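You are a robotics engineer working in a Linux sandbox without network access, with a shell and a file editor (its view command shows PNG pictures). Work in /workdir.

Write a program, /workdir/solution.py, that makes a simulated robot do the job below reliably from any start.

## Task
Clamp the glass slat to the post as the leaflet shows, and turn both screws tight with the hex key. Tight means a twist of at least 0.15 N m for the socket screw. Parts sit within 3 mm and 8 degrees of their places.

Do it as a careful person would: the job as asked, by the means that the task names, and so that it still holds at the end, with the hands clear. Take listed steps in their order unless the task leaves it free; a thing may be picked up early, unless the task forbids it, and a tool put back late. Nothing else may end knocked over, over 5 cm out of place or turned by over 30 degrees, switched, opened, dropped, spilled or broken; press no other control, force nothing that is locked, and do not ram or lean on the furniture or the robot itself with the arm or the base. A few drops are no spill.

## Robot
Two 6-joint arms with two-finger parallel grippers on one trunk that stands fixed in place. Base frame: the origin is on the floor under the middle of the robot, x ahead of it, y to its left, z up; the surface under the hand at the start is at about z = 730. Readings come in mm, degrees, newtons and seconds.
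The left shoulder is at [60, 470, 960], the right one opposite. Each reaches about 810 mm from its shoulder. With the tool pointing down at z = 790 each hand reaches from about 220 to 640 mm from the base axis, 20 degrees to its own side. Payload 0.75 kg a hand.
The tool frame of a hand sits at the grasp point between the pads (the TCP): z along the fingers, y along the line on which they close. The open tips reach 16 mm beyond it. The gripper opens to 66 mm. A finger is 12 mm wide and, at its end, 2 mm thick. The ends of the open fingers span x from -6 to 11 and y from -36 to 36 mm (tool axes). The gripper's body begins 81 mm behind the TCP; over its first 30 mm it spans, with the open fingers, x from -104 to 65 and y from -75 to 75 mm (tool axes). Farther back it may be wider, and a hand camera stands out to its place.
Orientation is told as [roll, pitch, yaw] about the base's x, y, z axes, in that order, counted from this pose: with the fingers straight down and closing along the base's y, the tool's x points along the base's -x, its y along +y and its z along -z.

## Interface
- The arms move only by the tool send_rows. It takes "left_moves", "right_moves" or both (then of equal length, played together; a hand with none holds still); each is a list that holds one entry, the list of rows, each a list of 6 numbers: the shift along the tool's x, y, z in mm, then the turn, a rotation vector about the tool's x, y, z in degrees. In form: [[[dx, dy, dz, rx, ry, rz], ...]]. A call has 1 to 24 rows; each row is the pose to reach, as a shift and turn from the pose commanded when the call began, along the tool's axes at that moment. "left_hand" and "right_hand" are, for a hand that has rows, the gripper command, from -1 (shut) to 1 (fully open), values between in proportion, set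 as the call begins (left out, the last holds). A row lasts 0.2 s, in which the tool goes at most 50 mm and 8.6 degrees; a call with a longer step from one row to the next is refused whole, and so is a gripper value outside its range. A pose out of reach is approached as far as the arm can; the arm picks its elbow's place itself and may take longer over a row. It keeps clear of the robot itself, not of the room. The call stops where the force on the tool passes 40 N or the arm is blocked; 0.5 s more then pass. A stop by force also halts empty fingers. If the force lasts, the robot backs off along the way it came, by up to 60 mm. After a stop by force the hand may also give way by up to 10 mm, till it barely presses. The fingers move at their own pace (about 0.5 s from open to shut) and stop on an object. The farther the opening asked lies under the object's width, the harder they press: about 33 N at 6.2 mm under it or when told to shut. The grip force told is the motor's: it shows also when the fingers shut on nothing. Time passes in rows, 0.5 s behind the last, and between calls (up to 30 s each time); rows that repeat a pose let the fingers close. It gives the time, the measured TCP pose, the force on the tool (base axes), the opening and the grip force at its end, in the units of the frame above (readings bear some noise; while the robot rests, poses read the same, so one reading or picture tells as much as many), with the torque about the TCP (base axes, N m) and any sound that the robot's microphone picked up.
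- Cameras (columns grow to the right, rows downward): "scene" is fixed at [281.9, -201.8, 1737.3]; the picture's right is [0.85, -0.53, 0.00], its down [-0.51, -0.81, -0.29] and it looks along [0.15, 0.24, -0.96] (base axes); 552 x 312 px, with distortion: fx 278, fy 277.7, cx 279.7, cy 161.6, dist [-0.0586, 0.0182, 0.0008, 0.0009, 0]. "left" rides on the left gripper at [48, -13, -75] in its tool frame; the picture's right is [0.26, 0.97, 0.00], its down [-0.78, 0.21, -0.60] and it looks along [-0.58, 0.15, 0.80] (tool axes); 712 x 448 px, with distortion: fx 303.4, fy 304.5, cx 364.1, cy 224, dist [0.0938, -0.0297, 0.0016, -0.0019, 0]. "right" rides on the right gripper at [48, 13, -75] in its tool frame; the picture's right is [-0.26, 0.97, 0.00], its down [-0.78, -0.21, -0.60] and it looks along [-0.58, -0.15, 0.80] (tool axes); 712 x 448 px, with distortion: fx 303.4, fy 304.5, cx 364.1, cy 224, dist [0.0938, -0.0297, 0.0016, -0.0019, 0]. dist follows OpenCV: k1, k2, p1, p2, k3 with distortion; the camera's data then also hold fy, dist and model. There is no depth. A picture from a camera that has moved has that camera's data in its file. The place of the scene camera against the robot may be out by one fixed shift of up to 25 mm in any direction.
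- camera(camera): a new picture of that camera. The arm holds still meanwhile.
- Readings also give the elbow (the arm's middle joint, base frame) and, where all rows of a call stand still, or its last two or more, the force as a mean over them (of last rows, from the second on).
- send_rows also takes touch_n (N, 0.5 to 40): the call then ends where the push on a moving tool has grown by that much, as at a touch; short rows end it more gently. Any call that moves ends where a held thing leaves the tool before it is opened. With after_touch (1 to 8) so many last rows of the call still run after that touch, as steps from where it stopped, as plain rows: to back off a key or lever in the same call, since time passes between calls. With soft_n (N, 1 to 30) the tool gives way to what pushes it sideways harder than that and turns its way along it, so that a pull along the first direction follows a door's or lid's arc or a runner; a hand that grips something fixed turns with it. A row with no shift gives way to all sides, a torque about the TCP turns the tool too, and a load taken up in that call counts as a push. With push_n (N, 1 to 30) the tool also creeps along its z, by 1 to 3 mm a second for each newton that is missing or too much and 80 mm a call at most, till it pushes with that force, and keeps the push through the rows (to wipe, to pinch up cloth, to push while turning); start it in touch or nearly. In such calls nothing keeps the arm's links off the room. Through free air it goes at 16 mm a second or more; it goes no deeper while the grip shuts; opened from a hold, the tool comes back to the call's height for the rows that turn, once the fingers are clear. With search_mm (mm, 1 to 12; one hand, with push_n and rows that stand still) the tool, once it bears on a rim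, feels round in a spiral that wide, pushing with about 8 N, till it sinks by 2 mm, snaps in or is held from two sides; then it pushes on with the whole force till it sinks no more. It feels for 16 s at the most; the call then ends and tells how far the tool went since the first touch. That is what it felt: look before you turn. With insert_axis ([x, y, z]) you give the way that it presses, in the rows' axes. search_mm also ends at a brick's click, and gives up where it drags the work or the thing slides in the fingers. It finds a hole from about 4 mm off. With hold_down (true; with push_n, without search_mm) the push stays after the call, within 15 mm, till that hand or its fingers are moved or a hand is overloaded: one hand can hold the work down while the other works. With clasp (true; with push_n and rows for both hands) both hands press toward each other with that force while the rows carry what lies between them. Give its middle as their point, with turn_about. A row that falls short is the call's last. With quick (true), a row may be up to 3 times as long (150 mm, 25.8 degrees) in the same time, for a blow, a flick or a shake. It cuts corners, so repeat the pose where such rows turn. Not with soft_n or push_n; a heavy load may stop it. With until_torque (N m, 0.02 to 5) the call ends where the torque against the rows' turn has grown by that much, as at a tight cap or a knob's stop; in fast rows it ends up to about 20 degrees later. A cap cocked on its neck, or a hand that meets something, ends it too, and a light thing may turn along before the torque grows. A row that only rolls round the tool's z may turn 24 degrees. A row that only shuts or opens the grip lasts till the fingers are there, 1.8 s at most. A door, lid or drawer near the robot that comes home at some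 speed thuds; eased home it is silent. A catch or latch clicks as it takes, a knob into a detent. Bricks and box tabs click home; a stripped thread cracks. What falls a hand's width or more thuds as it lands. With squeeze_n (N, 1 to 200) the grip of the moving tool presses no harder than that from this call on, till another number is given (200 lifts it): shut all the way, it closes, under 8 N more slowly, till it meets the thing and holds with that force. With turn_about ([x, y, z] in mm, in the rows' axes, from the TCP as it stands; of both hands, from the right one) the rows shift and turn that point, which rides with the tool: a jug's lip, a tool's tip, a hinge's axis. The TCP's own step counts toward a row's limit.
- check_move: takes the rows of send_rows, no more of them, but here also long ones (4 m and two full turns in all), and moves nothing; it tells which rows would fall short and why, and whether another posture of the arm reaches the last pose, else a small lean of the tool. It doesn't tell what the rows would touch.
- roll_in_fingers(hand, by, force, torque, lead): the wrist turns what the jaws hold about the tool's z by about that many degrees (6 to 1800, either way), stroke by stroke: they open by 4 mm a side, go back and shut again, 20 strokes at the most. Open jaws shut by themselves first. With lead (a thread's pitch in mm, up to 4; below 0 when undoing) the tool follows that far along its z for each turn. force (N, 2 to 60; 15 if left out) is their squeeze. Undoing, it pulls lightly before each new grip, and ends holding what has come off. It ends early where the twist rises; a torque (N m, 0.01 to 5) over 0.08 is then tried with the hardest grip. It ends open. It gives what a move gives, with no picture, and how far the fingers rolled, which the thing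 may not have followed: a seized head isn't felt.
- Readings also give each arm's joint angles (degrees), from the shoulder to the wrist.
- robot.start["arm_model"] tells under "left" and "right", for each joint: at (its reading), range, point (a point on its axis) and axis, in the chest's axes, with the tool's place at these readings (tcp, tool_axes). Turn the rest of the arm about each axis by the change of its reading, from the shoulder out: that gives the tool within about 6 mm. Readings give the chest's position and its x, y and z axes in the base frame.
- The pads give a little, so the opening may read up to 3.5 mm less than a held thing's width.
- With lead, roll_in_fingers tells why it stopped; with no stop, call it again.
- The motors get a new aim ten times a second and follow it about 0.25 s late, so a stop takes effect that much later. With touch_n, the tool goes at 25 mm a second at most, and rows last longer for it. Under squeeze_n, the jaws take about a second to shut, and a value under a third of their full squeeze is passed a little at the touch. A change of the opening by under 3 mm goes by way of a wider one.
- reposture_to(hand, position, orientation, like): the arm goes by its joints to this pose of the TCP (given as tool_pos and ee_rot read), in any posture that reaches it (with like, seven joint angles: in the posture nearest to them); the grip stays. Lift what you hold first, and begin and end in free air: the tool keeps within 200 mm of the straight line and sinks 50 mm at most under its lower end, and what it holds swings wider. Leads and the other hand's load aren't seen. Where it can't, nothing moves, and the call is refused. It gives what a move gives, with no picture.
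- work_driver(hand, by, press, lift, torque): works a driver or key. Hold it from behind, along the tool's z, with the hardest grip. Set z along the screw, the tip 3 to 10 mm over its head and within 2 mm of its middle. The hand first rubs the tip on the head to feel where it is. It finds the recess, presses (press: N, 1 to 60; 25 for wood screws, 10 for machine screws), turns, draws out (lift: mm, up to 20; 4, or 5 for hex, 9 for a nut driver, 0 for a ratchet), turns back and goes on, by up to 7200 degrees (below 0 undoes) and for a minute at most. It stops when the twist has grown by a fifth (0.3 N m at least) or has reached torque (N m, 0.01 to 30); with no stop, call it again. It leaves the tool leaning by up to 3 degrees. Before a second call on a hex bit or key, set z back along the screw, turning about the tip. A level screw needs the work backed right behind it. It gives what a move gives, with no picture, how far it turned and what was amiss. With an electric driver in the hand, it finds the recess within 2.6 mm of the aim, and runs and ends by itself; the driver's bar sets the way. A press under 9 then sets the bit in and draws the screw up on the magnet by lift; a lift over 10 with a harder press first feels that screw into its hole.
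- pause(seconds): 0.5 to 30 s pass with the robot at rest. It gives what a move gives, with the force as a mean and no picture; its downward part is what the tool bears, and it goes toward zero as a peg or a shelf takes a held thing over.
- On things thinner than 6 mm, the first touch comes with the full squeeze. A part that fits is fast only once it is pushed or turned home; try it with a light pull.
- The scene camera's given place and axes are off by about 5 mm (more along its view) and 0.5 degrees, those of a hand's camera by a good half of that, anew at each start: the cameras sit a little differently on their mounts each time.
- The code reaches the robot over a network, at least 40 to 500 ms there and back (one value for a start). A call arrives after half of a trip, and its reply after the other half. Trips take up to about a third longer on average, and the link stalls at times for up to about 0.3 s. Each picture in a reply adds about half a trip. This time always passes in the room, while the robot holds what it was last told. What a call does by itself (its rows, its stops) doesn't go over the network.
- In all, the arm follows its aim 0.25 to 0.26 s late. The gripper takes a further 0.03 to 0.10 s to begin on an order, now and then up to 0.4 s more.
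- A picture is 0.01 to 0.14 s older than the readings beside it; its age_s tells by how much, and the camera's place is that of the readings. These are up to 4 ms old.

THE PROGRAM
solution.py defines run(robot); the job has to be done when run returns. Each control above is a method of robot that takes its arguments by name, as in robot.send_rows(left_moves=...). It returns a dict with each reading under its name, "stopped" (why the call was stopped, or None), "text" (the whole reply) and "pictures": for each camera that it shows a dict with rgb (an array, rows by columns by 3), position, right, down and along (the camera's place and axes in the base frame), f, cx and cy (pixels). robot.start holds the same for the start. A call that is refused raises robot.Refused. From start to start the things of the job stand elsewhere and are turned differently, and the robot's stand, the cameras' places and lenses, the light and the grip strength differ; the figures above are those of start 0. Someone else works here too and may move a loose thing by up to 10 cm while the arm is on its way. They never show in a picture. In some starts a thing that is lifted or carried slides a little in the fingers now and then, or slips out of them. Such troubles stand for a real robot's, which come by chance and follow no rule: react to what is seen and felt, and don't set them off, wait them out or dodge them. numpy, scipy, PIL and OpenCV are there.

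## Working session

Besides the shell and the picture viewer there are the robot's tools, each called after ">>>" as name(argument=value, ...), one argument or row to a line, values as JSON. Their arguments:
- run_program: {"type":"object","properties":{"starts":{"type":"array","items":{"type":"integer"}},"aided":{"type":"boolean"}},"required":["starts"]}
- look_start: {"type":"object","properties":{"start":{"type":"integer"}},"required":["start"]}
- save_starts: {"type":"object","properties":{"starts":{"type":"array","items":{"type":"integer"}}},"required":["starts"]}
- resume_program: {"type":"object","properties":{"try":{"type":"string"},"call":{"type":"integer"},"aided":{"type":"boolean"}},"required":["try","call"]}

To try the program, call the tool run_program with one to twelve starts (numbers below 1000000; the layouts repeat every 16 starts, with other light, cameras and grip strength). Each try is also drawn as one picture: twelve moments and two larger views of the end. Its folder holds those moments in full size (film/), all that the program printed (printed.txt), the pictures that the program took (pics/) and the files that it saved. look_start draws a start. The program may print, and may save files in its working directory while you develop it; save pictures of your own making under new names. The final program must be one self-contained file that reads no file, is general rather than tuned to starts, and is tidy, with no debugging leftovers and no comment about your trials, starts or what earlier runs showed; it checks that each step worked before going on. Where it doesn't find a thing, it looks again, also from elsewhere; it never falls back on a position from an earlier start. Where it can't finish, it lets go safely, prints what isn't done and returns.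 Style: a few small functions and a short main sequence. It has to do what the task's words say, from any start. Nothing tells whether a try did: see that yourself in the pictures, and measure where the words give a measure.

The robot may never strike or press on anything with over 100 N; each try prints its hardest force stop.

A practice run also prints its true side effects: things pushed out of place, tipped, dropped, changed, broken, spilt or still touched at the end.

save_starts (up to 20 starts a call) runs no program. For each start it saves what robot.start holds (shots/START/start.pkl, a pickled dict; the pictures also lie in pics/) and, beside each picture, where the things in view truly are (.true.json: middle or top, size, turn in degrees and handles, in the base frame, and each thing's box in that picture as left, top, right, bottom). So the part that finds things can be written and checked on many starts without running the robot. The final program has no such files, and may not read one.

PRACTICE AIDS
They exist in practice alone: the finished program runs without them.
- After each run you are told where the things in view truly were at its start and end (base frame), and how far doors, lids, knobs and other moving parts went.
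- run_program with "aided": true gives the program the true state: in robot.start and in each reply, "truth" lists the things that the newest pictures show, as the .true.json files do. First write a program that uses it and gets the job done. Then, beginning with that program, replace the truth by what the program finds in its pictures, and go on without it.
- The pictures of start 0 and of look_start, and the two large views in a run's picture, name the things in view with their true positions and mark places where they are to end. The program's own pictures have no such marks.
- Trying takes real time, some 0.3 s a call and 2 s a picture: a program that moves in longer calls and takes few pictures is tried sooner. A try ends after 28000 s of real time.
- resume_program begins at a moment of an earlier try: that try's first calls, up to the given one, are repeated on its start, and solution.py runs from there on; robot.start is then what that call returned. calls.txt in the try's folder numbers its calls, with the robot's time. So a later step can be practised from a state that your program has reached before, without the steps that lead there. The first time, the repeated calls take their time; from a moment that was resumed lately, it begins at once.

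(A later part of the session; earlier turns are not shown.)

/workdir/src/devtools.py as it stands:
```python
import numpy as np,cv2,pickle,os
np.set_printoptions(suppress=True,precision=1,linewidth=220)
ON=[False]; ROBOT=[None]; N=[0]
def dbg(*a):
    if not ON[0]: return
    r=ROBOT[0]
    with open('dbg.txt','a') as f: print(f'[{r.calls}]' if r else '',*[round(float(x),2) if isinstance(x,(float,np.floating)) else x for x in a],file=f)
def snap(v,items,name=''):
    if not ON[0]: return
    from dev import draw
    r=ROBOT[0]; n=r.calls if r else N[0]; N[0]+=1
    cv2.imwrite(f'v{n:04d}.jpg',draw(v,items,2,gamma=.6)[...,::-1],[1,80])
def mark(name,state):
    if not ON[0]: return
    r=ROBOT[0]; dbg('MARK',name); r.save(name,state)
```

```bash
cd /workdir; ls; wc -l src/*.py tmp/*.py; cat solution.py; ls runs/015_start3 | head -80
```

```text
pics
runs
shots
solution.py
src
start0
tmp
   60 src/a_geometry.py
  264 src/b_vision.py
   87 src/c_shapes.py
  179 src/d_arm.py
   15 src/devtools.py
   87 src/e_bench.py
  170 src/f_things.py
  137 src/g_handle.py
   43 src/h_job.py
   12 tmp/an1.py
   15 tmp/an10.py
   23 tmp/an11.py
   15 tmp/an12.py
   15 tmp/an2.py
   18 tmp/an3.py
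   10 tmp/an4.py
   11 tmp/an5.py
   12 tmp/an6.py
   36 tmp/an7.py
   20 tmp/an8.py
   15 tmp/an9.py
   30 tmp/arm1.py
   21 tmp/armfit.py
   54 tmp/calfinger.py
   25 tmp/caljig.py
   20 tmp/calparts.py
   26 tmp/calparts2.py
   17 tmp/calpost.py
   83 tmp/dev.py
   31 tmp/exp.py
   12 tmp/geo.py
   32 tmp/kin.py
   33 tmp/lib0.py
   33 tmp/logrobot.py
   15 tmp/plot.py
   18 tmp/replay.py
   17 tmp/sheet.py
   21 tmp/t_cal.py
   28 tmp/t_cal2.py
   32 tmp/t_find.py
   16 tmp/t_jig.py
   17 tmp/t_mount.py
   13 tmp/t_rack.py
   19 tmp/t_spot.py
   10 tmp/vs.py
 1867 total
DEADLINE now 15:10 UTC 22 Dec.
Lag model (deg): -a*lever/100 + (b + c*lever/100)*sign; a=[0,.3,.13,.68,.27,0] b=[.18,.11,.53,.16,.3,.24] c=[0,.22,0..]. Landing scatter 0.5 mm (vertical moves) to 1.3 mm. Force reading = contact + sign-of-motion friction (radial +-8 N), z is clean.
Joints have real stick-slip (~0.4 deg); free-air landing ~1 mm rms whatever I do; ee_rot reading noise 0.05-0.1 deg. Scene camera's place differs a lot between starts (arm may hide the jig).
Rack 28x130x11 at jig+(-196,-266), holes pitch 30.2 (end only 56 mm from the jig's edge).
import sys,time; sys.path[:0]=['/workdir/tmp','/workdir/src']
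from h_job import *
from logrobot import Log
def run(robot):
    robot=Log(robot); b=Bench(robot); mark('cal',b)
    for t in (b.stand,b.key,b.rack,b.post,*b.pins,*b.screws,b.glass,*b.pads,*b.covers): b.find(t)
    mark('found',b)
    spot=work_spot(b); dbg('spot',twist(b.home,spot))
    for t in (*b.pins,*b.screws,b.post): persist(b,t,put_aside,spot)
    mark('aside',b); dbg('cpu',time.process_time())
calls.txt
dbg.txt
film
film.png
log.pk
pics
printed.txt
solution.py
state_0028_cal.pkl
state_0156_found.pkl
v0030.jpg
v0032.jpg
v0034.jpg
v0036.jpg
v0038.jpg
v0040.jpg
v0043.jpg
v0045.jpg
v0048.jpg
v0050.jpg
v0052.jpg
v0054.jpg
v0056.jpg
v0058.jpg
v0060.jpg
v0062.jpg
v0064.jpg
v0066.jpg
v0068.jpg
v0070.jpg
v0072.jpg
v0074.jpg
v0076.jpg
v0078.jpg
v0080.jpg
v0082.jpg
v0085.jpg
v0087.jpg
v0089.jpg
v0091.jpg
v0093.jpg
v0095.jpg
v0097.jpg
v0099.jpg
v0101.jpg
v0103.jpg
v0105.jpg
v0107.jpg
v0109.jpg
v0111.jpg
v0113.jpg
v0115.jpg
v0117.jpg
v0119.jpg
v0121.jpg
v0123.jpg
v0125.jpg
v0127.jpg
v0129.jpg
v0131.jpg
v0133.jpg
v0135.jpg
v0137.jpg
v0139.jpg
v0141.jpg
v0143.jpg
v0145.jpg
v0147.jpg
v0149.jpg
v0151.jpg
v0153.jpg
v0156.jpg
v0158.jpg
v0160.jpg
v0162.jpg
v0164.jpg
v0166.jpg
v0174.jpg
v0180.jpg
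v0182.jpg
```

```bash
cd /workdir; cat src/a_geometry.py src/b_vision.py src/c_shapes.py
```

```text
import copy

import cv2
import numpy as np
from scipy.spatial.transform import Rotation

from devtools import dbg, snap, mark  #DBG
cv2.setNumThreads(1)
X, Y, Z = np.eye(3)


# ---------------------------------------------------------------- poses (4 x 4, mm)

def turn(axis, degrees):
    return cv2.Rodrigues(np.radians(np.asarray(axis, float) * degrees))[0]


def pose(position=(0, 0, 0), rotation=np.eye(3)):
    T = np.eye(4)
    T[:3, :3], T[:3, 3] = rotation, position
    return T


def flat(x, y, z, yaw=0.0):
    return pose((x, y, z), turn(Z, yaw))


def inv(T):
    return pose(-T[:3, :3].T @ T[:3, 3], T[:3, :3].T)


def carry(T, points):
    return np.asarray(points, float) @ T[:3, :3].T + T[:3, 3]


def unit(v):
    return v / (np.linalg.norm(v, axis=-1, keepdims=True) + 1e-12)


def yaw_of(T):
    return np.degrees(np.arctan2(T[1, 0], T[0, 0]))


def tilt_of(T):
    return np.degrees(np.arccos(np.clip(T[2, 2], -1, 1)))


def wrap(degrees, period=360):
    return (degrees + period / 2) % period - period / 2


def twist(T, goal):
    """Shift (mm) and turn (degrees, about T's origin, in base axes) that lead from T to goal."""
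    spin = Rotation.from_matrix(goal[:3, :3] @ T[:3, :3].T).as_rotvec(degrees=True)
    return np.r_[goal[:3, 3] - T[:3, 3], spin]


def moved(T, by):
    by = np.r_[by, 0, 0, 0]
    return pose(T[:3, 3] + by[:3], turn(by[3:6], 1) @ T[:3, :3])
from a_geometry import *


# ---------------------------------------------------------------- shapes and their fit to a picture

class Shape:
    """Sample points on the edges of a rigid thing, and the blocks that hide what lies behind it."""

    def __init__(self, spacing=3.0):
        self.spacing, self.blocks = spacing, []
        self.edges = np.zeros((0, 14))          # point, tangent, two face normals, rounding, weight

    def add(self, points, tangents, face_a, face_b, rounding=0.0, weight=1.0):
        n = len(points)
        columns = [np.broadcast_to(np.asarray(v, float), (n, 3)) for v in (points, tangents, face_a, face_b)]
        self.edges = np.vstack([self.edges, np.hstack(columns + [np.full((n, 2), (rounding, weight))])])
        return self

    def line(self, a, b, face_a, face_b, rounding=0.0, weight=1.0, count=None):
        a, b = np.array(a, float), np.array(b, float)
        count = count or max(2, round(np.linalg.norm(b - a) / self.spacing))
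        points = a + (b - a) * ((np.arange(count) + 0.5) / count)[:, None]
        return self.add(points, unit(b - a), face_a, face_b, rounding, weight)

    def box(self, low, high, rounding=0.0, weight=1.0):
        self.blocks.append((np.add(low, 0.3 * rounding), np.subtract(high, 0.3 * rounding)))
        ends = np.array([low, high], float) + [[rounding], [-rounding]]
        for k in range(3):
            i, j = (k + 1) % 3, (k + 2) % 3
            for u in (0, 1):
                for v in (0, 1):
                    a = np.zeros(3)
                    a[i], a[j], a[k] = ends[u, i], ends[v, j], ends[0, k]
                    b = a + np.eye(3)[k] * (ends[1, k] - ends[0, k])
                    self.line(a, b, np.eye(3)[i] * (2 * u - 1), np.eye(3)[j] * (2 * v - 1), rounding, weight)
        return self

    def ring(self, centre, radius, face=Z, outer=False, weight=1.0, count=20):
        """The rim of a hole, or with outer the end of a rod."""
        angle = np.arange(count) * 2 * np.pi / count
        out = np.c_[np.cos(angle), np.sin(angle), np.zeros(count)]
        return self.add(centre + radius * out, np.cross(Z, out), face, out if outer else face, 0, weight)

    def rod(self, x, y, low, high, radius, weight=1.0):
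        for side in (radius, -radius):
            self.line((x, y, low), (x, y, high), (0, 0, 0), (0, 0, 0), side, weight)
        return self

    def done(self, *skin):
        """Finish the shape with some points that show its colour."""
        self.skin, self.points = np.array(skin, float), self.edges[:, :3]
        self.low, self.high = self.points.min(0), self.points.max(0)
        self.middle, self.radius = (self.low + self.high) / 2, np.linalg.norm(self.high - self.low) / 2
        return self

    def faint(self, where):
        """Count little on the edges whose points (x, y, z) pass the test."""
        self.edges[where(*self.edges[:, :3].T), 13] *= 0.15
        return self

    def gap(self, T, points):
        """How near the points come to the shape's footprint at T."""
        return (abs(carry(inv(T), points) - self.middle) - (self.high - self.low) / 2)[:, :2].max(1).min()

    def outline(self, eye):
        """Points and tangents of the edges as they show from eye, and their weights (0: hidden)."""
        point, tangent, face_a, face_b = (self.edges[:, i:i + 3] for i in (0, 3, 6, 9))
        rounding, weight = self.edges[:, 12], self.edges[:, 13]
        view = unit(eye - point)
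        a, b = (face_a * view).sum(1), (face_b * view).sum(1)
        rod = ~face_a.any(1)
        across, middle = unit(np.cross(tangent, view)), unit(face_a + face_b)
        across *= np.where((across * middle).sum(1) < 0, -1, 1)[:, None]
        crease = (a > 0) & (b > 0)
        point = point + rounding[:, None] * np.where(crease[:, None], middle, across)
        shown = rod | (np.maximum(a, b) > 0.05)
        return point, tangent, weight * shown * np.where(crease & (rounding > 0.8), 0.2, 1) * ~self.hides(eye, point)

    def hides(self, eye, points, margin=-0.25):
        hidden = np.zeros(len(points), bool)
        step = 1 / (eye - points + 1e-9)
        for low, high in self.blocks:
            a, b = (low - margin - points) * step, (high + margin - points) * step
            enter, leave = np.minimum(a, b).max(1), np.maximum(a, b).min(1)
            hidden |= (enter < leave) & (leave > 0) & (enter < 1)
        return hidden


class View:
    """A picture, the pose of its camera, and which pixels show the room rather than the fingers."""

    def __init__(self, picture, camera=None):
        self.rgb = np.asarray(picture["rgb"], np.float32)
        self.focal = np.array([picture["f"], picture.get("fy", picture["f"])])
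        self.centre = np.array([picture["cx"], picture["cy"]])
        self.dist = np.array(picture.get("dist", np.zeros(5)), float)
        axes = np.array([picture["right"], picture["down"], picture["along"]], float).T
        self.camera = pose(picture["position"], Rotation.from_matrix(axes).as_matrix()) if camera is None else camera
        self.free = np.ones(self.rgb.shape[:2], np.uint8)
        self.tone = cv2.GaussianBlur(60 * np.log(self.rgb + 25), (0, 0), 0.7)

    def tint(self, colour):
        return colour(*np.moveaxis(self.rgb + 8, -1, 0)) & (self.free > 0)

    def only(self, mask):
        """The same view with no edges but those of the mask."""
        view = copy.copy(self)
        view.tone = cv2.GaussianBlur(np.float32(mask) * 60, (0, 0), 1.5)[..., None].repeat(2, 2)
        return view

    def project(self, points):
        p = carry(inv(self.camera), points)
        xy = np.clip(p[..., :2] / np.maximum(p[..., 2:], 1), -1.7, 1.7)
        x, y = xy[..., 0], xy[..., 1]
        k1, k2, p1, p2, k3 = self.dist
        r = x * x + y * y
        gain = 1 + r * (k1 + r * (k2 + r * k3))
        bent = np.stack([x * gain + 2 * p1 * x * y + p2 * (r + 2 * x * x),
                         y * gain + p1 * (r + 2 * y * y) + 2 * p2 * x * y], -1)
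        return np.where((r < 2.5)[..., None] & (p[..., 2:] > 1), bent * self.focal + self.centre, -99)

    def rays(self, pixels):
        seen = (np.asarray(pixels, float).reshape(-1, 1, 2) - self.centre) / self.focal
        xy = cv2.undistortPoints(seen, np.eye(3), self.dist).reshape(-1, 2)
        return unit(np.c_[xy, np.ones(len(xy))] @ self.camera[:3, :3].T)

    def on_plane(self, pixels, z):
        eye, rays = self.camera[:3, 3], self.rays(pixels)
        return eye + rays * ((z - eye[2]) / np.minimum(rays[:, 2:], -0.05))

    def sample(self, image, pixels, mode=cv2.INTER_LINEAR):
        grid = np.asarray(pixels, np.float32)
        found = cv2.remap(image, grid.reshape(len(grid), -1, 2), None, mode)
        return found.reshape(grid.shape[:-1] + image.shape[2:])

    def shows(self, pixels, border=4):
        inside = ((pixels > border) & (pixels < np.array(self.free.shape[::-1]) - 1 - border)).all(-1)
        return inside & (self.sample(self.free, pixels, cv2.INTER_NEAREST) > 0)

    def edges_of(self, shape, T, others=(), through=False):
        """The shape's visible edge points in the room, their pixels, normals in the picture and weights."""
        eye = self.camera[:3, 3]
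        points, tangents, weight = shape.outline(carry(inv(T), eye))
        points, tangents = carry(T, points), tangents @ T[:3, :3].T
        pixels = self.project(points)
        along = self.project(points + 0.5 * tangents) - pixels
        keep = (weight > 0) & (self.shows(pixels) | through & (pixels[:, 0] != -99)) & (np.linalg.norm(along, axis=1) > 0.08)
        for other, place in others:
            keep &= ~other.hides(carry(inv(place), eye), carry(inv(place), points), 0.3)
        self.kept = keep
        return points[keep], pixels[keep], unit(along[keep]) @ [[0, 1], [-1, 0]], weight[keep]

    def steps(self, pixels, normals, reach):
        """Offsets along the normals, and how sharply the picture changes across each (0 to 1)."""
        offsets = np.arange(-reach - 1, reach + 1.01, 0.5)
        line = pixels[:, None] + offsets[:, None] * normals[:, None]
        side = normals[:, None] @ [[0, 1.5], [-1.5, 0]]
        tone = sum(self.sample(self.tone, line + k * side) for k in (-1, 0, 1)) / 3
        change = np.sqrt(((tone[:, 2:] - tone[:, :-2]) ** 2).mean(2))
        return offsets[1:-1], change * self.shows(line[:, 1:-1], 2)

    def match(self, pixels, normals, reach):
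        """For each edge point, the offset to the likeliest edge of the picture, and its strength."""
        offsets, change = self.steps(pixels, normals, reach)
        left, mid, right = change[:, :-2], change[:, 1:-1], change[:, 2:]
        peak = (mid >= left) & (mid > right) & (left > 0) & (right > 0)
        strength = peak * mid ** 2 / (mid ** 2 + 6)
        best = (strength * mid ** 0.3 * np.exp(-(offsets[1:-1] / reach) ** 2)).argmax(1)
        at = np.arange(len(best)), best
        bend = np.minimum(left[at] - 2 * mid[at] + right[at], -1e-6)
        return offsets[1:-1][best] + np.clip(0.25 * (left[at] - right[at]) / bend, -0.3, 0.3), strength[at]

    def slopes(self, points, normals, origin):
        """How far each edge point moves along its normal per mm and per degree of a twist about origin."""
        here = self.project(points)
        shift = np.stack([((self.project(points + 0.1 * e) - here) * normals).sum(1) for e in (X, Y, Z)], 1) * 10
        return np.c_[shift, np.radians(np.cross(points - origin, shift))]

    def fit(self, shape, guess, spread, others=(), reaches=(8, 6, 4, 3, 2, 2), start=None):
        """The pose near guess (spread: its covariance) that lays the shape on the picture's edges, and the
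        share of its visible edges that are found."""
        prior = np.linalg.inv(spread + 1e-6 * np.eye(6))
        T = guess if start is None else start
        for reach in reaches:
            points, pixels, normals, weight = self.edges_of(shape, T, others)
            if len(points) < 8:
                return guess, 0.0
            offset, strength = self.match(pixels, normals, reach)
            slope, step = self.slopes(points, normals, T[:3, 3]), np.zeros(6)
            for scale in (0.6, 0.4, 0.25):
                trust = weight * strength / (1 + ((offset - slope @ step) / (scale * reach)) ** 2) ** 2 * 2 / reach
                step = np.linalg.solve(slope.T @ (trust[:, None] * slope) + prior,
                                       slope.T @ (trust * offset) + prior @ twist(T, guess))
            T = moved(T, step)
        hit = strength * (abs(offset - slope @ step) < 1.2)
        return T, (weight * hit).sum() / (weight.sum() + 3)

    def best_fit(self, shape, guess, spread, starts, others=()):
        return max((self.fit(shape, guess, spread, others, start=start) for start in starts), key=lambda fit: fit[1])

    def sweep(self, shape, T, others=(), reach=30):
        """T shifted across the view to where its outline best meets the picture's edges."""
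        points, pixels, normals, weight = self.edges_of(shape, T, others)
        if len(points) < 8:
            return T
        offsets, change = self.steps(pixels, normals, 1.5 * reach)
        change = cv2.GaussianBlur(change ** 2 / (change ** 2 + 12), (0, 0), sigmaX=2.5, sigmaY=0.01)
        axis = np.arange(-reach, reach + 1, 1.5)
        shifts = np.stack(np.meshgrid(axis, axis), -1).reshape(-1, 2)
        column = np.clip(np.rint((shifts @ normals.T - offsets[0]) * 2).astype(int), 0, len(offsets) - 1)
        score = change[np.arange(len(points)), column] @ weight * (1 - 0.1 * (shifts ** 2).sum(1) / reach ** 2)
        middle = np.median(pixels, 0)
        a, b = self.rays([middle, middle + shifts[score.argmax()]])
        return moved(T, (b - a) * np.median(np.linalg.norm(points - self.camera[:3, 3], axis=1)))

    def creases(self, grain):
        """How plain an edge is near each cell of grain pixels, for eight directions of its normal."""
        dx, dy = (cv2.Sobel(self.tone, cv2.CV_32F, *order, scale=1 / 8) for order in ((1, 0), (0, 1)))
        xx, yy, xy = (dx * dx).mean(2), (dy * dy).mean(2), (dx * dy).mean(2)
        angle, plain = np.arctan2(2 * xy, xx - yy) / 2, self.free * (xx + yy) / (xx + yy + 6)
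        plain[[0, -1]] = plain[:, [0, -1]] = 0
        maps = [cv2.dilate(plain * np.cos(angle - k * np.pi / 8) ** 8, np.ones((grain + 1, grain + 1))) for k in range(8)]
        return np.array([cv2.blur(np.float32(one), (grain + 1, grain + 1))[::grain, ::grain] for one in maps])

    def scan(self, shape, rests, middle, reach, tint):
        """Rough poses of a shape that lies in one of the rests within reach of middle, the likeliest first."""
        grain = int(np.clip(shape.radius / 12, 2, 6))
        creases, tint, found = self.creases(grain), cv2.blur(np.float32(tint), (3, 3))[::grain, ::grain], []
        offsets = square(5 * grain + 15, 1.3 * grain)

        def cells(points):
            at = np.rint(self.project(points + offsets[:, None]) / grain).astype(int)
            return np.clip(at[..., 1], 0, len(tint) - 1), np.clip(at[..., 0], 0, tint.shape[1] - 1)

        for spot in square(reach, 10 * grain + 30) + (*middle[:2], 0):
            origin = spot + (0, 0, rests[0][2, 3])
            if np.linalg.norm(origin - self.camera[:3, 3]) > 480 or (abs(self.project(origin) - self.centre) > self.centre + 30).any():
                continue
            for rest in rests:
                T = moved(rest, spot)
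                points, _, normals, weight = self.edges_of(shape, T, through=True)
                if len(points) > 8:
                    points, normals, weight = (v[::1 + len(v) // 70] for v in (points, normals, weight))
                    bins = np.rint(np.arctan2(normals[:, 1], normals[:, 0]) * 8 / np.pi).astype(int) % 8
                    score = creases[(bins, *cells(points))] @ weight / weight.sum()
                    score *= 0.2 + tint[cells(carry(T, shape.skin))].mean(1)
                    found.append((score.max(), moved(T, offsets[score.argmax()])))
        return [T for _, T in sorted(found, key=lambda one: -one[0])]


def square(half, step):
    axis = np.arange(-(half // step), half // step + 1) * step
    return np.stack(np.meshgrid(axis, axis, 0.0), -1).reshape(-1, 3)


def spread(*sigmas):
    return np.diag(np.square(np.array(sigmas, float)))


def swing(T, pivot, shift, degrees):
    """The covariance of T that comes of a shift, and of a turn about pivot."""
    lever = np.eye(6)
    lever[:3, 3:] = np.radians(np.cross(np.eye(3), T[:3, 3] - pivot)).T
    return lever @ spread(*[shift] * 3, *[degrees] * 3) @ lever.T
from b_vision import *

# ---------------------------------------------------------------- the things (x away from the robot as assembled)

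BOARD = 742.0
CLAMPS = (-62, 62)


def jig_shape():
    shape = Shape(6).box((-85, -145, 0), (85, 145, 18), 2.2)
    shape.spacing = 4
    for side in (-1, 1):
        for x0, x1, y0, y1, top in ((-57.5, -44.5, 47.6, 76.5, 34), (10.4, 24.5, 92, 112, 29),
                                    (65.5, 79.6, 92, 112, 29), (31, 59, 115.7, 131.6, 29)):
            shape.box((x0, min(side * y0, side * y1), 18), (x1, max(side * y0, side * y1), top), weight=0.6)
    return shape


def post_shape():
    shape = Shape(5).box((-20, -115, 0), (20, 115, 40), 1.9)
    shape.spacing = 3
    for y in CLAMPS:
        shape.box((-45.9, y - 21.9, 0), (-20, y + 21.9, 20), 0.3).box((-77.9, y - 21.9, 0), (-46, y + 21.9, 10), 0.3)
        shape.ring((-33, y, 20), 4.2).ring((-62, y, 10), 4.4)
    return shape


def finger_shape(width):
    shape = Shape()
    for side in (-1, 1):
        y = side * width / 2
        shape.line((8.5, y, 15.2), (-1.2, y, 15.2), X, X, count=8, weight=2)
        shape.line((-1.2, y, 15.2), (-19.2, y + side * 4.96, -35), X, X, count=25)
        shape.line((8.5, y + side * 2.3, 15.2), (16.1, y + side * 18.1, -22), X, X, count=25)
    return shape


FINGER_HULLS = [np.array(corners, float) for corners in (
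    [(8.5, 0, 15.2), (8.5, 2.3, 15.2), (-1.2, 0, 15.2), (-1.2, 2.3, 15.2), (-19.2, 5, -35), (-27, 7, -57),
     (20, 25, -40), (20, 7, -40), (10, 8, -57)],
    [(22, 6, -42), (22, 27, -42), (25, 6, -50), (25, 27, -50), (25, 6, -58), (25, 27, -58), (20, 6, -64),
     (20, 27, -64), (20, 7, -38), (20, 27, -38), (0, 8, -60)])]
JIG = jig_shape().done((0, 0, 18))
POST = post_shape().done((0, -90, 40), (0, 0, 40), (0, 90, 40), (-60, -50, 10), (-60, 50, 10))
PLATE = Shape(6).box((-85, -145, 0), (85, 145, 18), 2.2)
COVER = (Shape(2.5).box((-13, -22, 0), (12, 22, 20), 0.3).box((-45, -22, 9.7), (-13, 22, 20), 0.3)
         .box((-44, -20, 4.3), (-14, 20, 9.7), weight=0.7).ring((0, 0, 20), 4.45, weight=2)
         .faint(lambda x, y, z: (abs(x + 13) < 0.5) & (z > 9.5)).done((0, -14, 20), (0, 14, 20), (-30, -12, 20), (-30, 12, 20)))
PAD = (Shape(2.5).box((-15, -20, 0), (15, 20, 6)).ring((0, 0, 6), 4.7)
       .done((-9, -13, 6), (9, -13, 6), (-9, 13, 6), (9, 13, 6)))
GLASS = (Shape(4).box((-29, -105, 0), (29, 105, 8)).ring((14.5, -62, 8), 5, weight=2).ring((14.5, 62, 8), 5, weight=2)
         .done(*[(x, y, 8) for x in (-20, 20) for y in (-95, -30, 30, 95)]))
PIN = (Shape(1.5).rod(0, 0, 1.2, 23.8, 3.9).ring((0, 0, 25), 2.85, outer=True, count=12).ring((0, 0, 1), 3.9, -Z, True)
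       .done(*[(0, 0, z) for z in (4, 10, 16, 22)]))
SCREW = (Shape(1.5).rod(0, 0, 1, 26, 3.9).rod(0, 0, 26, 34, 6.4).ring((0, 0, 34), 6.3, outer=True)
         .ring((0, 0, 0.8), 3.8, -Z, True).done((0, 0, 4), (0, 0, 12), (0, 0, 20), (3, 3, 30), (-3, -3, 30)))
SCREW.blocks.append((np.array([-5.6, -5.6, 26.3]), np.array([5.6, 5.6, 33.7])))
KEY = Shape(2.5).box((-9, -38, 90), (9, 38, 108), 4).rod(0, 0, 0, 90, 3.2).done((0, -28, 99), (0, 0, 99), (0, 28, 99))
STAND = Shape(3).box((-18, -18, 0), (18, 18, 45)).done((-10, -10, 45), (10, 10, 45), (0, 0, 20))
RACK = Shape(4).box((-14, -65, 0), (14, 65, 11))
for hole in (-45.3, -15.1, 15.1, 45.3):
    RACK.ring((0, hole, 11), 4.2, count=12)
RACK.done((0, -58, 11), (0, -30, 11), (0, 0, 11), (0, 30, 11), (0, 58, 11))


def is_orange(red, green, blue):
    return (red > 1.85 * green) & (red > 2 * blue)


def is_yellow(red, green, blue):
    return (green > 1.65 * blue) & (green > 0.66 * red)


def is_wood(red, green, blue):
    return (red > 1.4 * blue) & (red < 1.7 * green)


def is_green(red, green, blue):
    return green > 1.12 * red


def is_dark(red, green, blue):
    return (np.maximum(red, green) < 80) & (red < 1.4 * blue)


def is_grey(red, green, blue):
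    return (red < 1.5 * blue) & (green < 1.15 * red)
```

```bash
cd /workdir; cat src/d_arm.py src/e_bench.py
```

```text
from c_shapes import *

# ---------------------------------------------------------------- an arm (joint angles in degrees)

UPPER, FORE, HAND, BEND = 305.85, 300.0, 199.7, 11.227
DOWN = np.diag([-1.0, 1, -1])
TIP = np.array([2.0, 0, 15.2])                              # between the ends of the fingers, in tool axes
SAG = np.array([0, 0.3, 0.13, 0.68, 0.27, 0]) / 100         # per mm that the hand's weight acts beside a joint
PLAY = np.array([0.18, 0.11, 0.53, 0.16, 0.3, 0.24])        # by which a joint trails its aim
SHOULDER = np.eye(6)[1]


class Trouble(Exception):
    pass


def chain(q):
    """The tool's pose from the shoulder, the joints' axes, and a point on each."""
    base = turn(Z, q[0])
    elbow = base @ turn(Y, q[1] + BEND) @ (0, 0, UPPER)
    fore = base @ turn(Y, q[1] + q[2] - 90)
    wrist = elbow + FORE * fore[:, 0]
    hand = fore @ turn(X, q[3]) @ turn(Y, q[4])
    tool = pose(wrist + HAND * hand[:, 0], hand @ turn(X, q[5]) @ turn(Y, 90))
    axes = np.array([Z, base[:, 1], base[:, 1], fore[:, 0], hand[:, 1], hand[:, 0]])
    return tool, axes, np.array([0 * Z, 0 * Z, elbow, wrist, wrist, wrist])


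def joints(T, reach=604.0):
    x, y, z = wrist = T[:3, 3] - HAND * T[:3, 2]
    span = min(np.linalg.norm(wrist), reach)
    base = np.degrees(np.arctan2(y, x))
    rise = np.arctan2(np.hypot(x, y), z) - np.arccos((UPPER ** 2 + span ** 2 - FORE ** 2) / (2 * UPPER * span))
    fold = np.arccos((span ** 2 - UPPER ** 2 - FORE ** 2) / (2 * UPPER * FORE))
    hand = (turn(Z, base) @ turn(Y, np.degrees(rise + fold) - 90)).T @ T[:3, :3] @ turn(Y, -90)
    wrist_angles = (np.arctan2(hand[1, 0], -hand[2, 0]), np.arccos(np.clip(hand[0, 0], -1, 1)),
                    np.arctan2(hand[0, 1], hand[0, 2]))
    return np.r_[base, np.degrees(rise) - BEND, np.degrees(fold) + BEND, np.degrees(wrist_angles)]


def sag_and_play(q):
    tool, axes, points = chain(q)
    lever = (axes * np.cross(carry(tool, (0, 0, -90)) - points, -Z)).sum(1)
    return SAG * lever, PLAY + SHOULDER * 0.0022 * abs(lever)


def hand_at(point, yaw, lean=0.0, spot=TIP):
    """The tool pose with its spot at point; at yaw 0 it closes along y and leans its fingers toward +x."""
    rotation = turn(Z, yaw) @ turn(Y, -lean) @ DOWN
    return pose(np.asarray(point) - rotation @ spot, rotation)


class Arm:
    def __init__(self, robot, side):
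        self.robot, self.side, self.sign = robot, side, 1 if side == "left" else -1
        self.shoulder = np.array([60.0, 470 * self.sign, 960])
        self.error = np.zeros(9)                            # joint offsets and a shift: from readings to the room
        self.heading = np.zeros(6)                          # the way each joint last went, -1 to 1
        self.read(robot.start)
        self.anchor()
        mount = pose((48, -13 * self.sign, -75), turn(Z, -90 - 14.84 * self.sign) @ turn(X, 36.62) @ turn(Z, 180))
        view, fingers = View(robot.start["pictures"][side], mount), finger_shape(self.width)
        starts = [view.sweep(fingers, pose(depth * mount[:3, 2])) for depth in range(-9, 10, 3)]
        self.mount = inv(view.best_fit(fingers, pose(), spread(3, 3, 3, 0.3, 0.3, 0.3), starts)[0]) @ mount

    def read(self, reply):
        rotation = Rotation.from_euler("xyz", reply[self.side + "_ee_rot"], degrees=True).as_matrix() @ DOWN
        self.q = joints(pose(reply[self.side + "_tool_pos"] - self.shoulder, rotation))
        self.width, self.reply = reply[self.side + "_width"], reply

    def anchor(self):
        """Reckon the motors' aim anew from where the arm stands."""
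        sag, play = sag_and_play(self.q)
        self.aim = self.q - sag + play * self.heading

    def place(self, q):
        return moved(chain(q + self.error[:6])[0], self.shoulder + self.error[6:])

    def solve(self, T):
        return joints(moved(T, -self.shoulder - self.error[6:]), 597) - self.error[:6]

    @property
    def tool(self):
        return self.place(self.q)

    def strain(self, T):
        """Above 0 where the pose is out of reach, and the lower the more at ease the arm is there."""
        q = self.solve(T)
        span = np.linalg.norm(T[:3, 3] - HAND * T[:3, 2] - self.shoulder - self.error[6:])
        return max(span - 592, 230 - span, 2 * (abs(q[5]) - 165), 2 * (18 - q[4]), 2 * (q[4] - 118), abs(q[3]) - 85)

    def route(self, *goals, pace=45.0):
        """The motors' aims that take the tool through the goals on straight lines."""
        q, aims = self.q, []
        for goal in goals:
            first, last, start = q, self.solve(goal), self.place(q)
            way = twist(start, goal)[:3]
            count = int(max(np.linalg.norm(way) / pace, np.linalg.norm(last - first) / 9)) + 1
            for share in np.arange(1, count + 1) / count:
                before = q
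                q = self.solve(pose(start[:3, 3] + share * way, self.place(first + share * (last - first))[:3, :3]))
                self.heading = np.clip(self.heading + (q - before) / 0.2, -1, 1)
                sag, play = sag_and_play(q)
                aims.append(q - sag + play * self.heading)
        return aims

    def send(self, aims=(), opening=None, **options):
        drive({self: list(aims) or [self.aim]}, {self: opening}, **options)

    def move(self, *goals, pace=45.0, opening=None):
        self.send(self.route(*goals, pace=pace), opening)
        self.anchor()

    def shift(self, change, rows=4):
        """Turn the joints evenly by a small change, their play taken up on the way."""
        heading = np.clip(self.heading + change / 0.12, -1, 1)
        change = change + 0.8 * sag_and_play(self.q)[1] * (heading - self.heading)
        self.heading = heading
        self.send([self.aim + change * (row + 1) / rows for row in range(rows)])

    def slopes(self, q, point):
        """The twist of the tool about a point in the room for a degree of each joint."""
        _, axes, points = chain(q + self.error[:6])
        return np.c_[np.radians(np.cross(axes, point - self.shoulder - self.error[6:] - points)), axes].T

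    def miss(self, goal, spot=TIP):
        return twist(self.tool @ pose(spot), goal @ pose(spot))

    def correction(self, goal, spot, leeway):
        """The small joint change that best brings the tool to goal, reversing as few joints as it can."""
        slopes, miss = self.slopes(self.q, carry(self.tool, spot)) / leeway[:, None], self.miss(goal, spot) / leeway
        cost = np.full(6, 0.3)
        for _ in range(3):
            change = np.linalg.solve(slopes.T @ slopes + np.diag(cost), slopes.T @ miss)
            cost = 0.2 + sag_and_play(self.q)[1] * (1.3 - self.heading * np.sign(change)) / (abs(change) + 0.03)
        return change

    def grip(self, opening, **options):
        self.send([self.aim] * 3, opening, **options)

    def look(self):
        """A view from the hand's camera, with the fingers marked as hiding the room."""
        view = View(self.robot.camera(camera=self.side)["pictures"][self.side], self.mount)
        for side in (-1, 1):
            for hull in FINGER_HULLS:
                corners = carry(inv(self.mount), (hull + (0, self.width / 2, 0)) * (1, side, 1))
                xy = corners[:, :2] / corners[:, 2:]
                pixels = xy * (1 + 0.07 * np.minimum((xy ** 2).sum(1, keepdims=True), 1)) * view.focal + view.centre
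                cv2.fillConvexPoly(view.free, cv2.convexHull(np.int32(pixels.round())), 0)
        view.free = cv2.erode(view.free, np.ones((5, 5), np.uint8))
        view.camera = self.tool @ self.mount
        return view


def drive(routes, openings=None, **options):
    """Play the routes of one or both arms together, in rows as short as the robot asks for."""
    count = max(map(len, routes.values()))
    paths = {arm: [arm.aim, *aims, *[aims[-1]] * (count - len(aims))] for arm, aims in routes.items()}
    rows = []
    for i in range(count):
        steps = [twist(chain(path[i])[0], chain(path[i + 1])[0]) for path in paths.values()]
        parts = int(max(max(np.linalg.norm(step[:3]) / 48, np.linalg.norm(step[3:]) / 8.2) for step in steps)) + 1
        rows += [{arm: path[i] + (path[i + 1] - path[i]) * (k + 1) / parts for arm, path in paths.items()}
                 for k in range(parts)]
    for first in range(0, len(rows), 24):
        batch, call = rows[first:first + 24], dict(options)
        for arm in routes:
            start = inv(chain(arm.aim)[0])
            call[arm.side + "_moves"] = [[twist(pose(), start @ chain(row[arm])[0]).tolist() for row in batch]]
            if (openings or {}).get(arm) is not None:
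                call[arm.side + "_hand"] = float(np.clip(openings[arm] / 33 - 1, -1, 1))
        reply = arm.robot.send_rows(**call)
        for arm in routes:
            arm.aim = batch[-1][arm]
            arm.read(reply)
            if reply["stopped"]:
                arm.anchor()
        if reply["stopped"]:
            return
from d_arm import *

# ---------------------------------------------------------------- finding the jig, and gauging the arms by it


def parking(arm):
    return hand_at((330, 480 * arm.sign, 990), -20 * arm.sign)


def vantage(arm, point, distance, yaw, lean=0.0):
    """A pose within reach from which the hand's camera has the point just short of the fingertips."""
    for more in range(0, 60, 5):
        T = hand_at(point, yaw, lean + more, arm.mount[:3, 3] + distance * unit(np.array([-0.33, 0.09 * arm.sign, 1])))
        if arm.strain(T) < 0:
            return T
    return None


def rough_jig(view):
    """Where the jig's plate covers the most orange and the least of anything else that is lit; or None."""
    votes = np.where(view.tint(is_orange), 1.0, -0.5 * (view.rgb.max(2) > 90) * view.free).astype(np.float32)
    best, grid = (1500, None), square(440, 4)
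    for yaw in range(-20, 21, 2):
        points = carry(flat(500, 0, BOARD + 18, yaw), grid)
        plan = view.sample(votes, view.project(points).reshape(221, 221, 2))
        score = cv2.boxFilter(plan, -1, (43, 73), normalize=False)
        best = max(best, (score.max() * 3, flat(*points[score.argmax(), :2], BOARD, yaw)), key=lambda one: one[0])
    return best[1]


def sight_jig(view, guess, shift, degrees, others=()):
    """The jig's pose as the view has it, starting from the outline of its orange plate."""
    doubt, plate = swing(guess, view.camera[:3, 3], shift, degrees), view.only(view.tint(is_orange))
    rough, _ = plate.fit(PLATE, guess, doubt, others, (30, 20, 14, 9), plate.sweep(PLATE, guess, others, 60))
    return view.best_fit(JIG, guess, doubt, (rough, guess), others)


def gauge(mounts, rough, sights):
    """Set the arms' errors and the cameras' tilts so that all sights (arm, joints, jig from the camera) agree."""
    usual = np.r_[[0.6, 0.4, 0.5, 2.5, 2.5, 2.5, 4, 4, 4, 0.25, 0.25, 0.15] * 2, 30, 30, 3]
    values, arms = np.zeros(27), list(mounts)
    for turn_number in range(8):
        for arm, own in zip(arms, values[:24].reshape(2, 12)):
            arm.error, arm.mount = own[:9], pose(TIP, turn(own[9:], 1)) @ pose(-TIP) @ mounts[arm]
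        jig = moved(rough, (*values[24:26], 0, 0, 0, values[26]))
        slopes, misses = [np.diag(1 / usual)], [-values / usual]
        for arm, q, seen in sights:
            tool, slope, first = arm.place(q), np.zeros((6, 27)), 12 * arms.index(arm)
            tilts = np.c_[np.radians(np.cross(tool[:3, :3].T, jig[:3, 3] - carry(tool, TIP))), tool[:3, :3].T].T
            slope[:, first:first + 12] = np.c_[arm.slopes(q, jig[:3, 3]), np.eye(6)[:, :3], tilts]
            slope[:, 24:] = -np.eye(6)[:, [0, 1, 5]]
            miss, noise = twist(tool @ arm.mount @ seen, jig), np.repeat([0.3, 0.1], 3)
            noise = noise * (1 + (turn_number > 2) * (miss / noise / 2) ** 2) ** 0.25
            slopes.append(slope / noise[:, None])
            misses.append(miss / noise)
        values = values + np.linalg.lstsq(np.vstack(slopes), np.concatenate(misses), rcond=None)[0]
    return jig


def calibrate(robot, arms):
    """Let each hand look at the jig from several sides; give the jig's pose."""
    drive({arm: arm.route(moved(arm.tool, (0, 0, max(0, 1000 - arm.tool[2, 3]))), parking(arm)) for arm in arms})
    jig = rough_jig(View(robot.camera(camera="scene")["pictures"]["scene"]))
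    if jig is None:
        raise Trouble("the jig is not to be seen")
    mounts, sights = {arm: arm.mount for arm in arms}, []
    for arm in arms:
        known = 0
        for yaw, lean, distance in ((10, 10, 330), (45, 0, 290), (85, 5, 300), (55, 25, 260), (-20, 15, 280),
                                    (25, -10, 250), (70, 15, 330), (0, 25, 300), (35, 10, 350)):
            stand = vantage(arm, carry(jig, (-20, 30 * arm.sign, 18)), distance, -yaw * arm.sign, lean)
            if stand is None or known >= 6:
                continue
            arm.move(stand)
            view = arm.look()
            seen, found = sight_jig(view, jig, *((5, 1.5) if known else (10, 4)))
            if found < 0.62 and not sights and rough_jig(view) is not None:
                jig = rough_jig(view)
                seen, found = sight_jig(view, jig, 10, 4)
            dbg(arm.side, found, twist(jig, seen))  #DBG
            if found > 0.62:
                sights.append((arm, arm.q, inv(view.camera) @ seen))
                jig, known = gauge(mounts, jig, sights), known + 1
        if known < 4:
            raise Trouble(f"the {arm.side} camera cannot make out the jig")
        arm.move(parking(arm))
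    return jig
```

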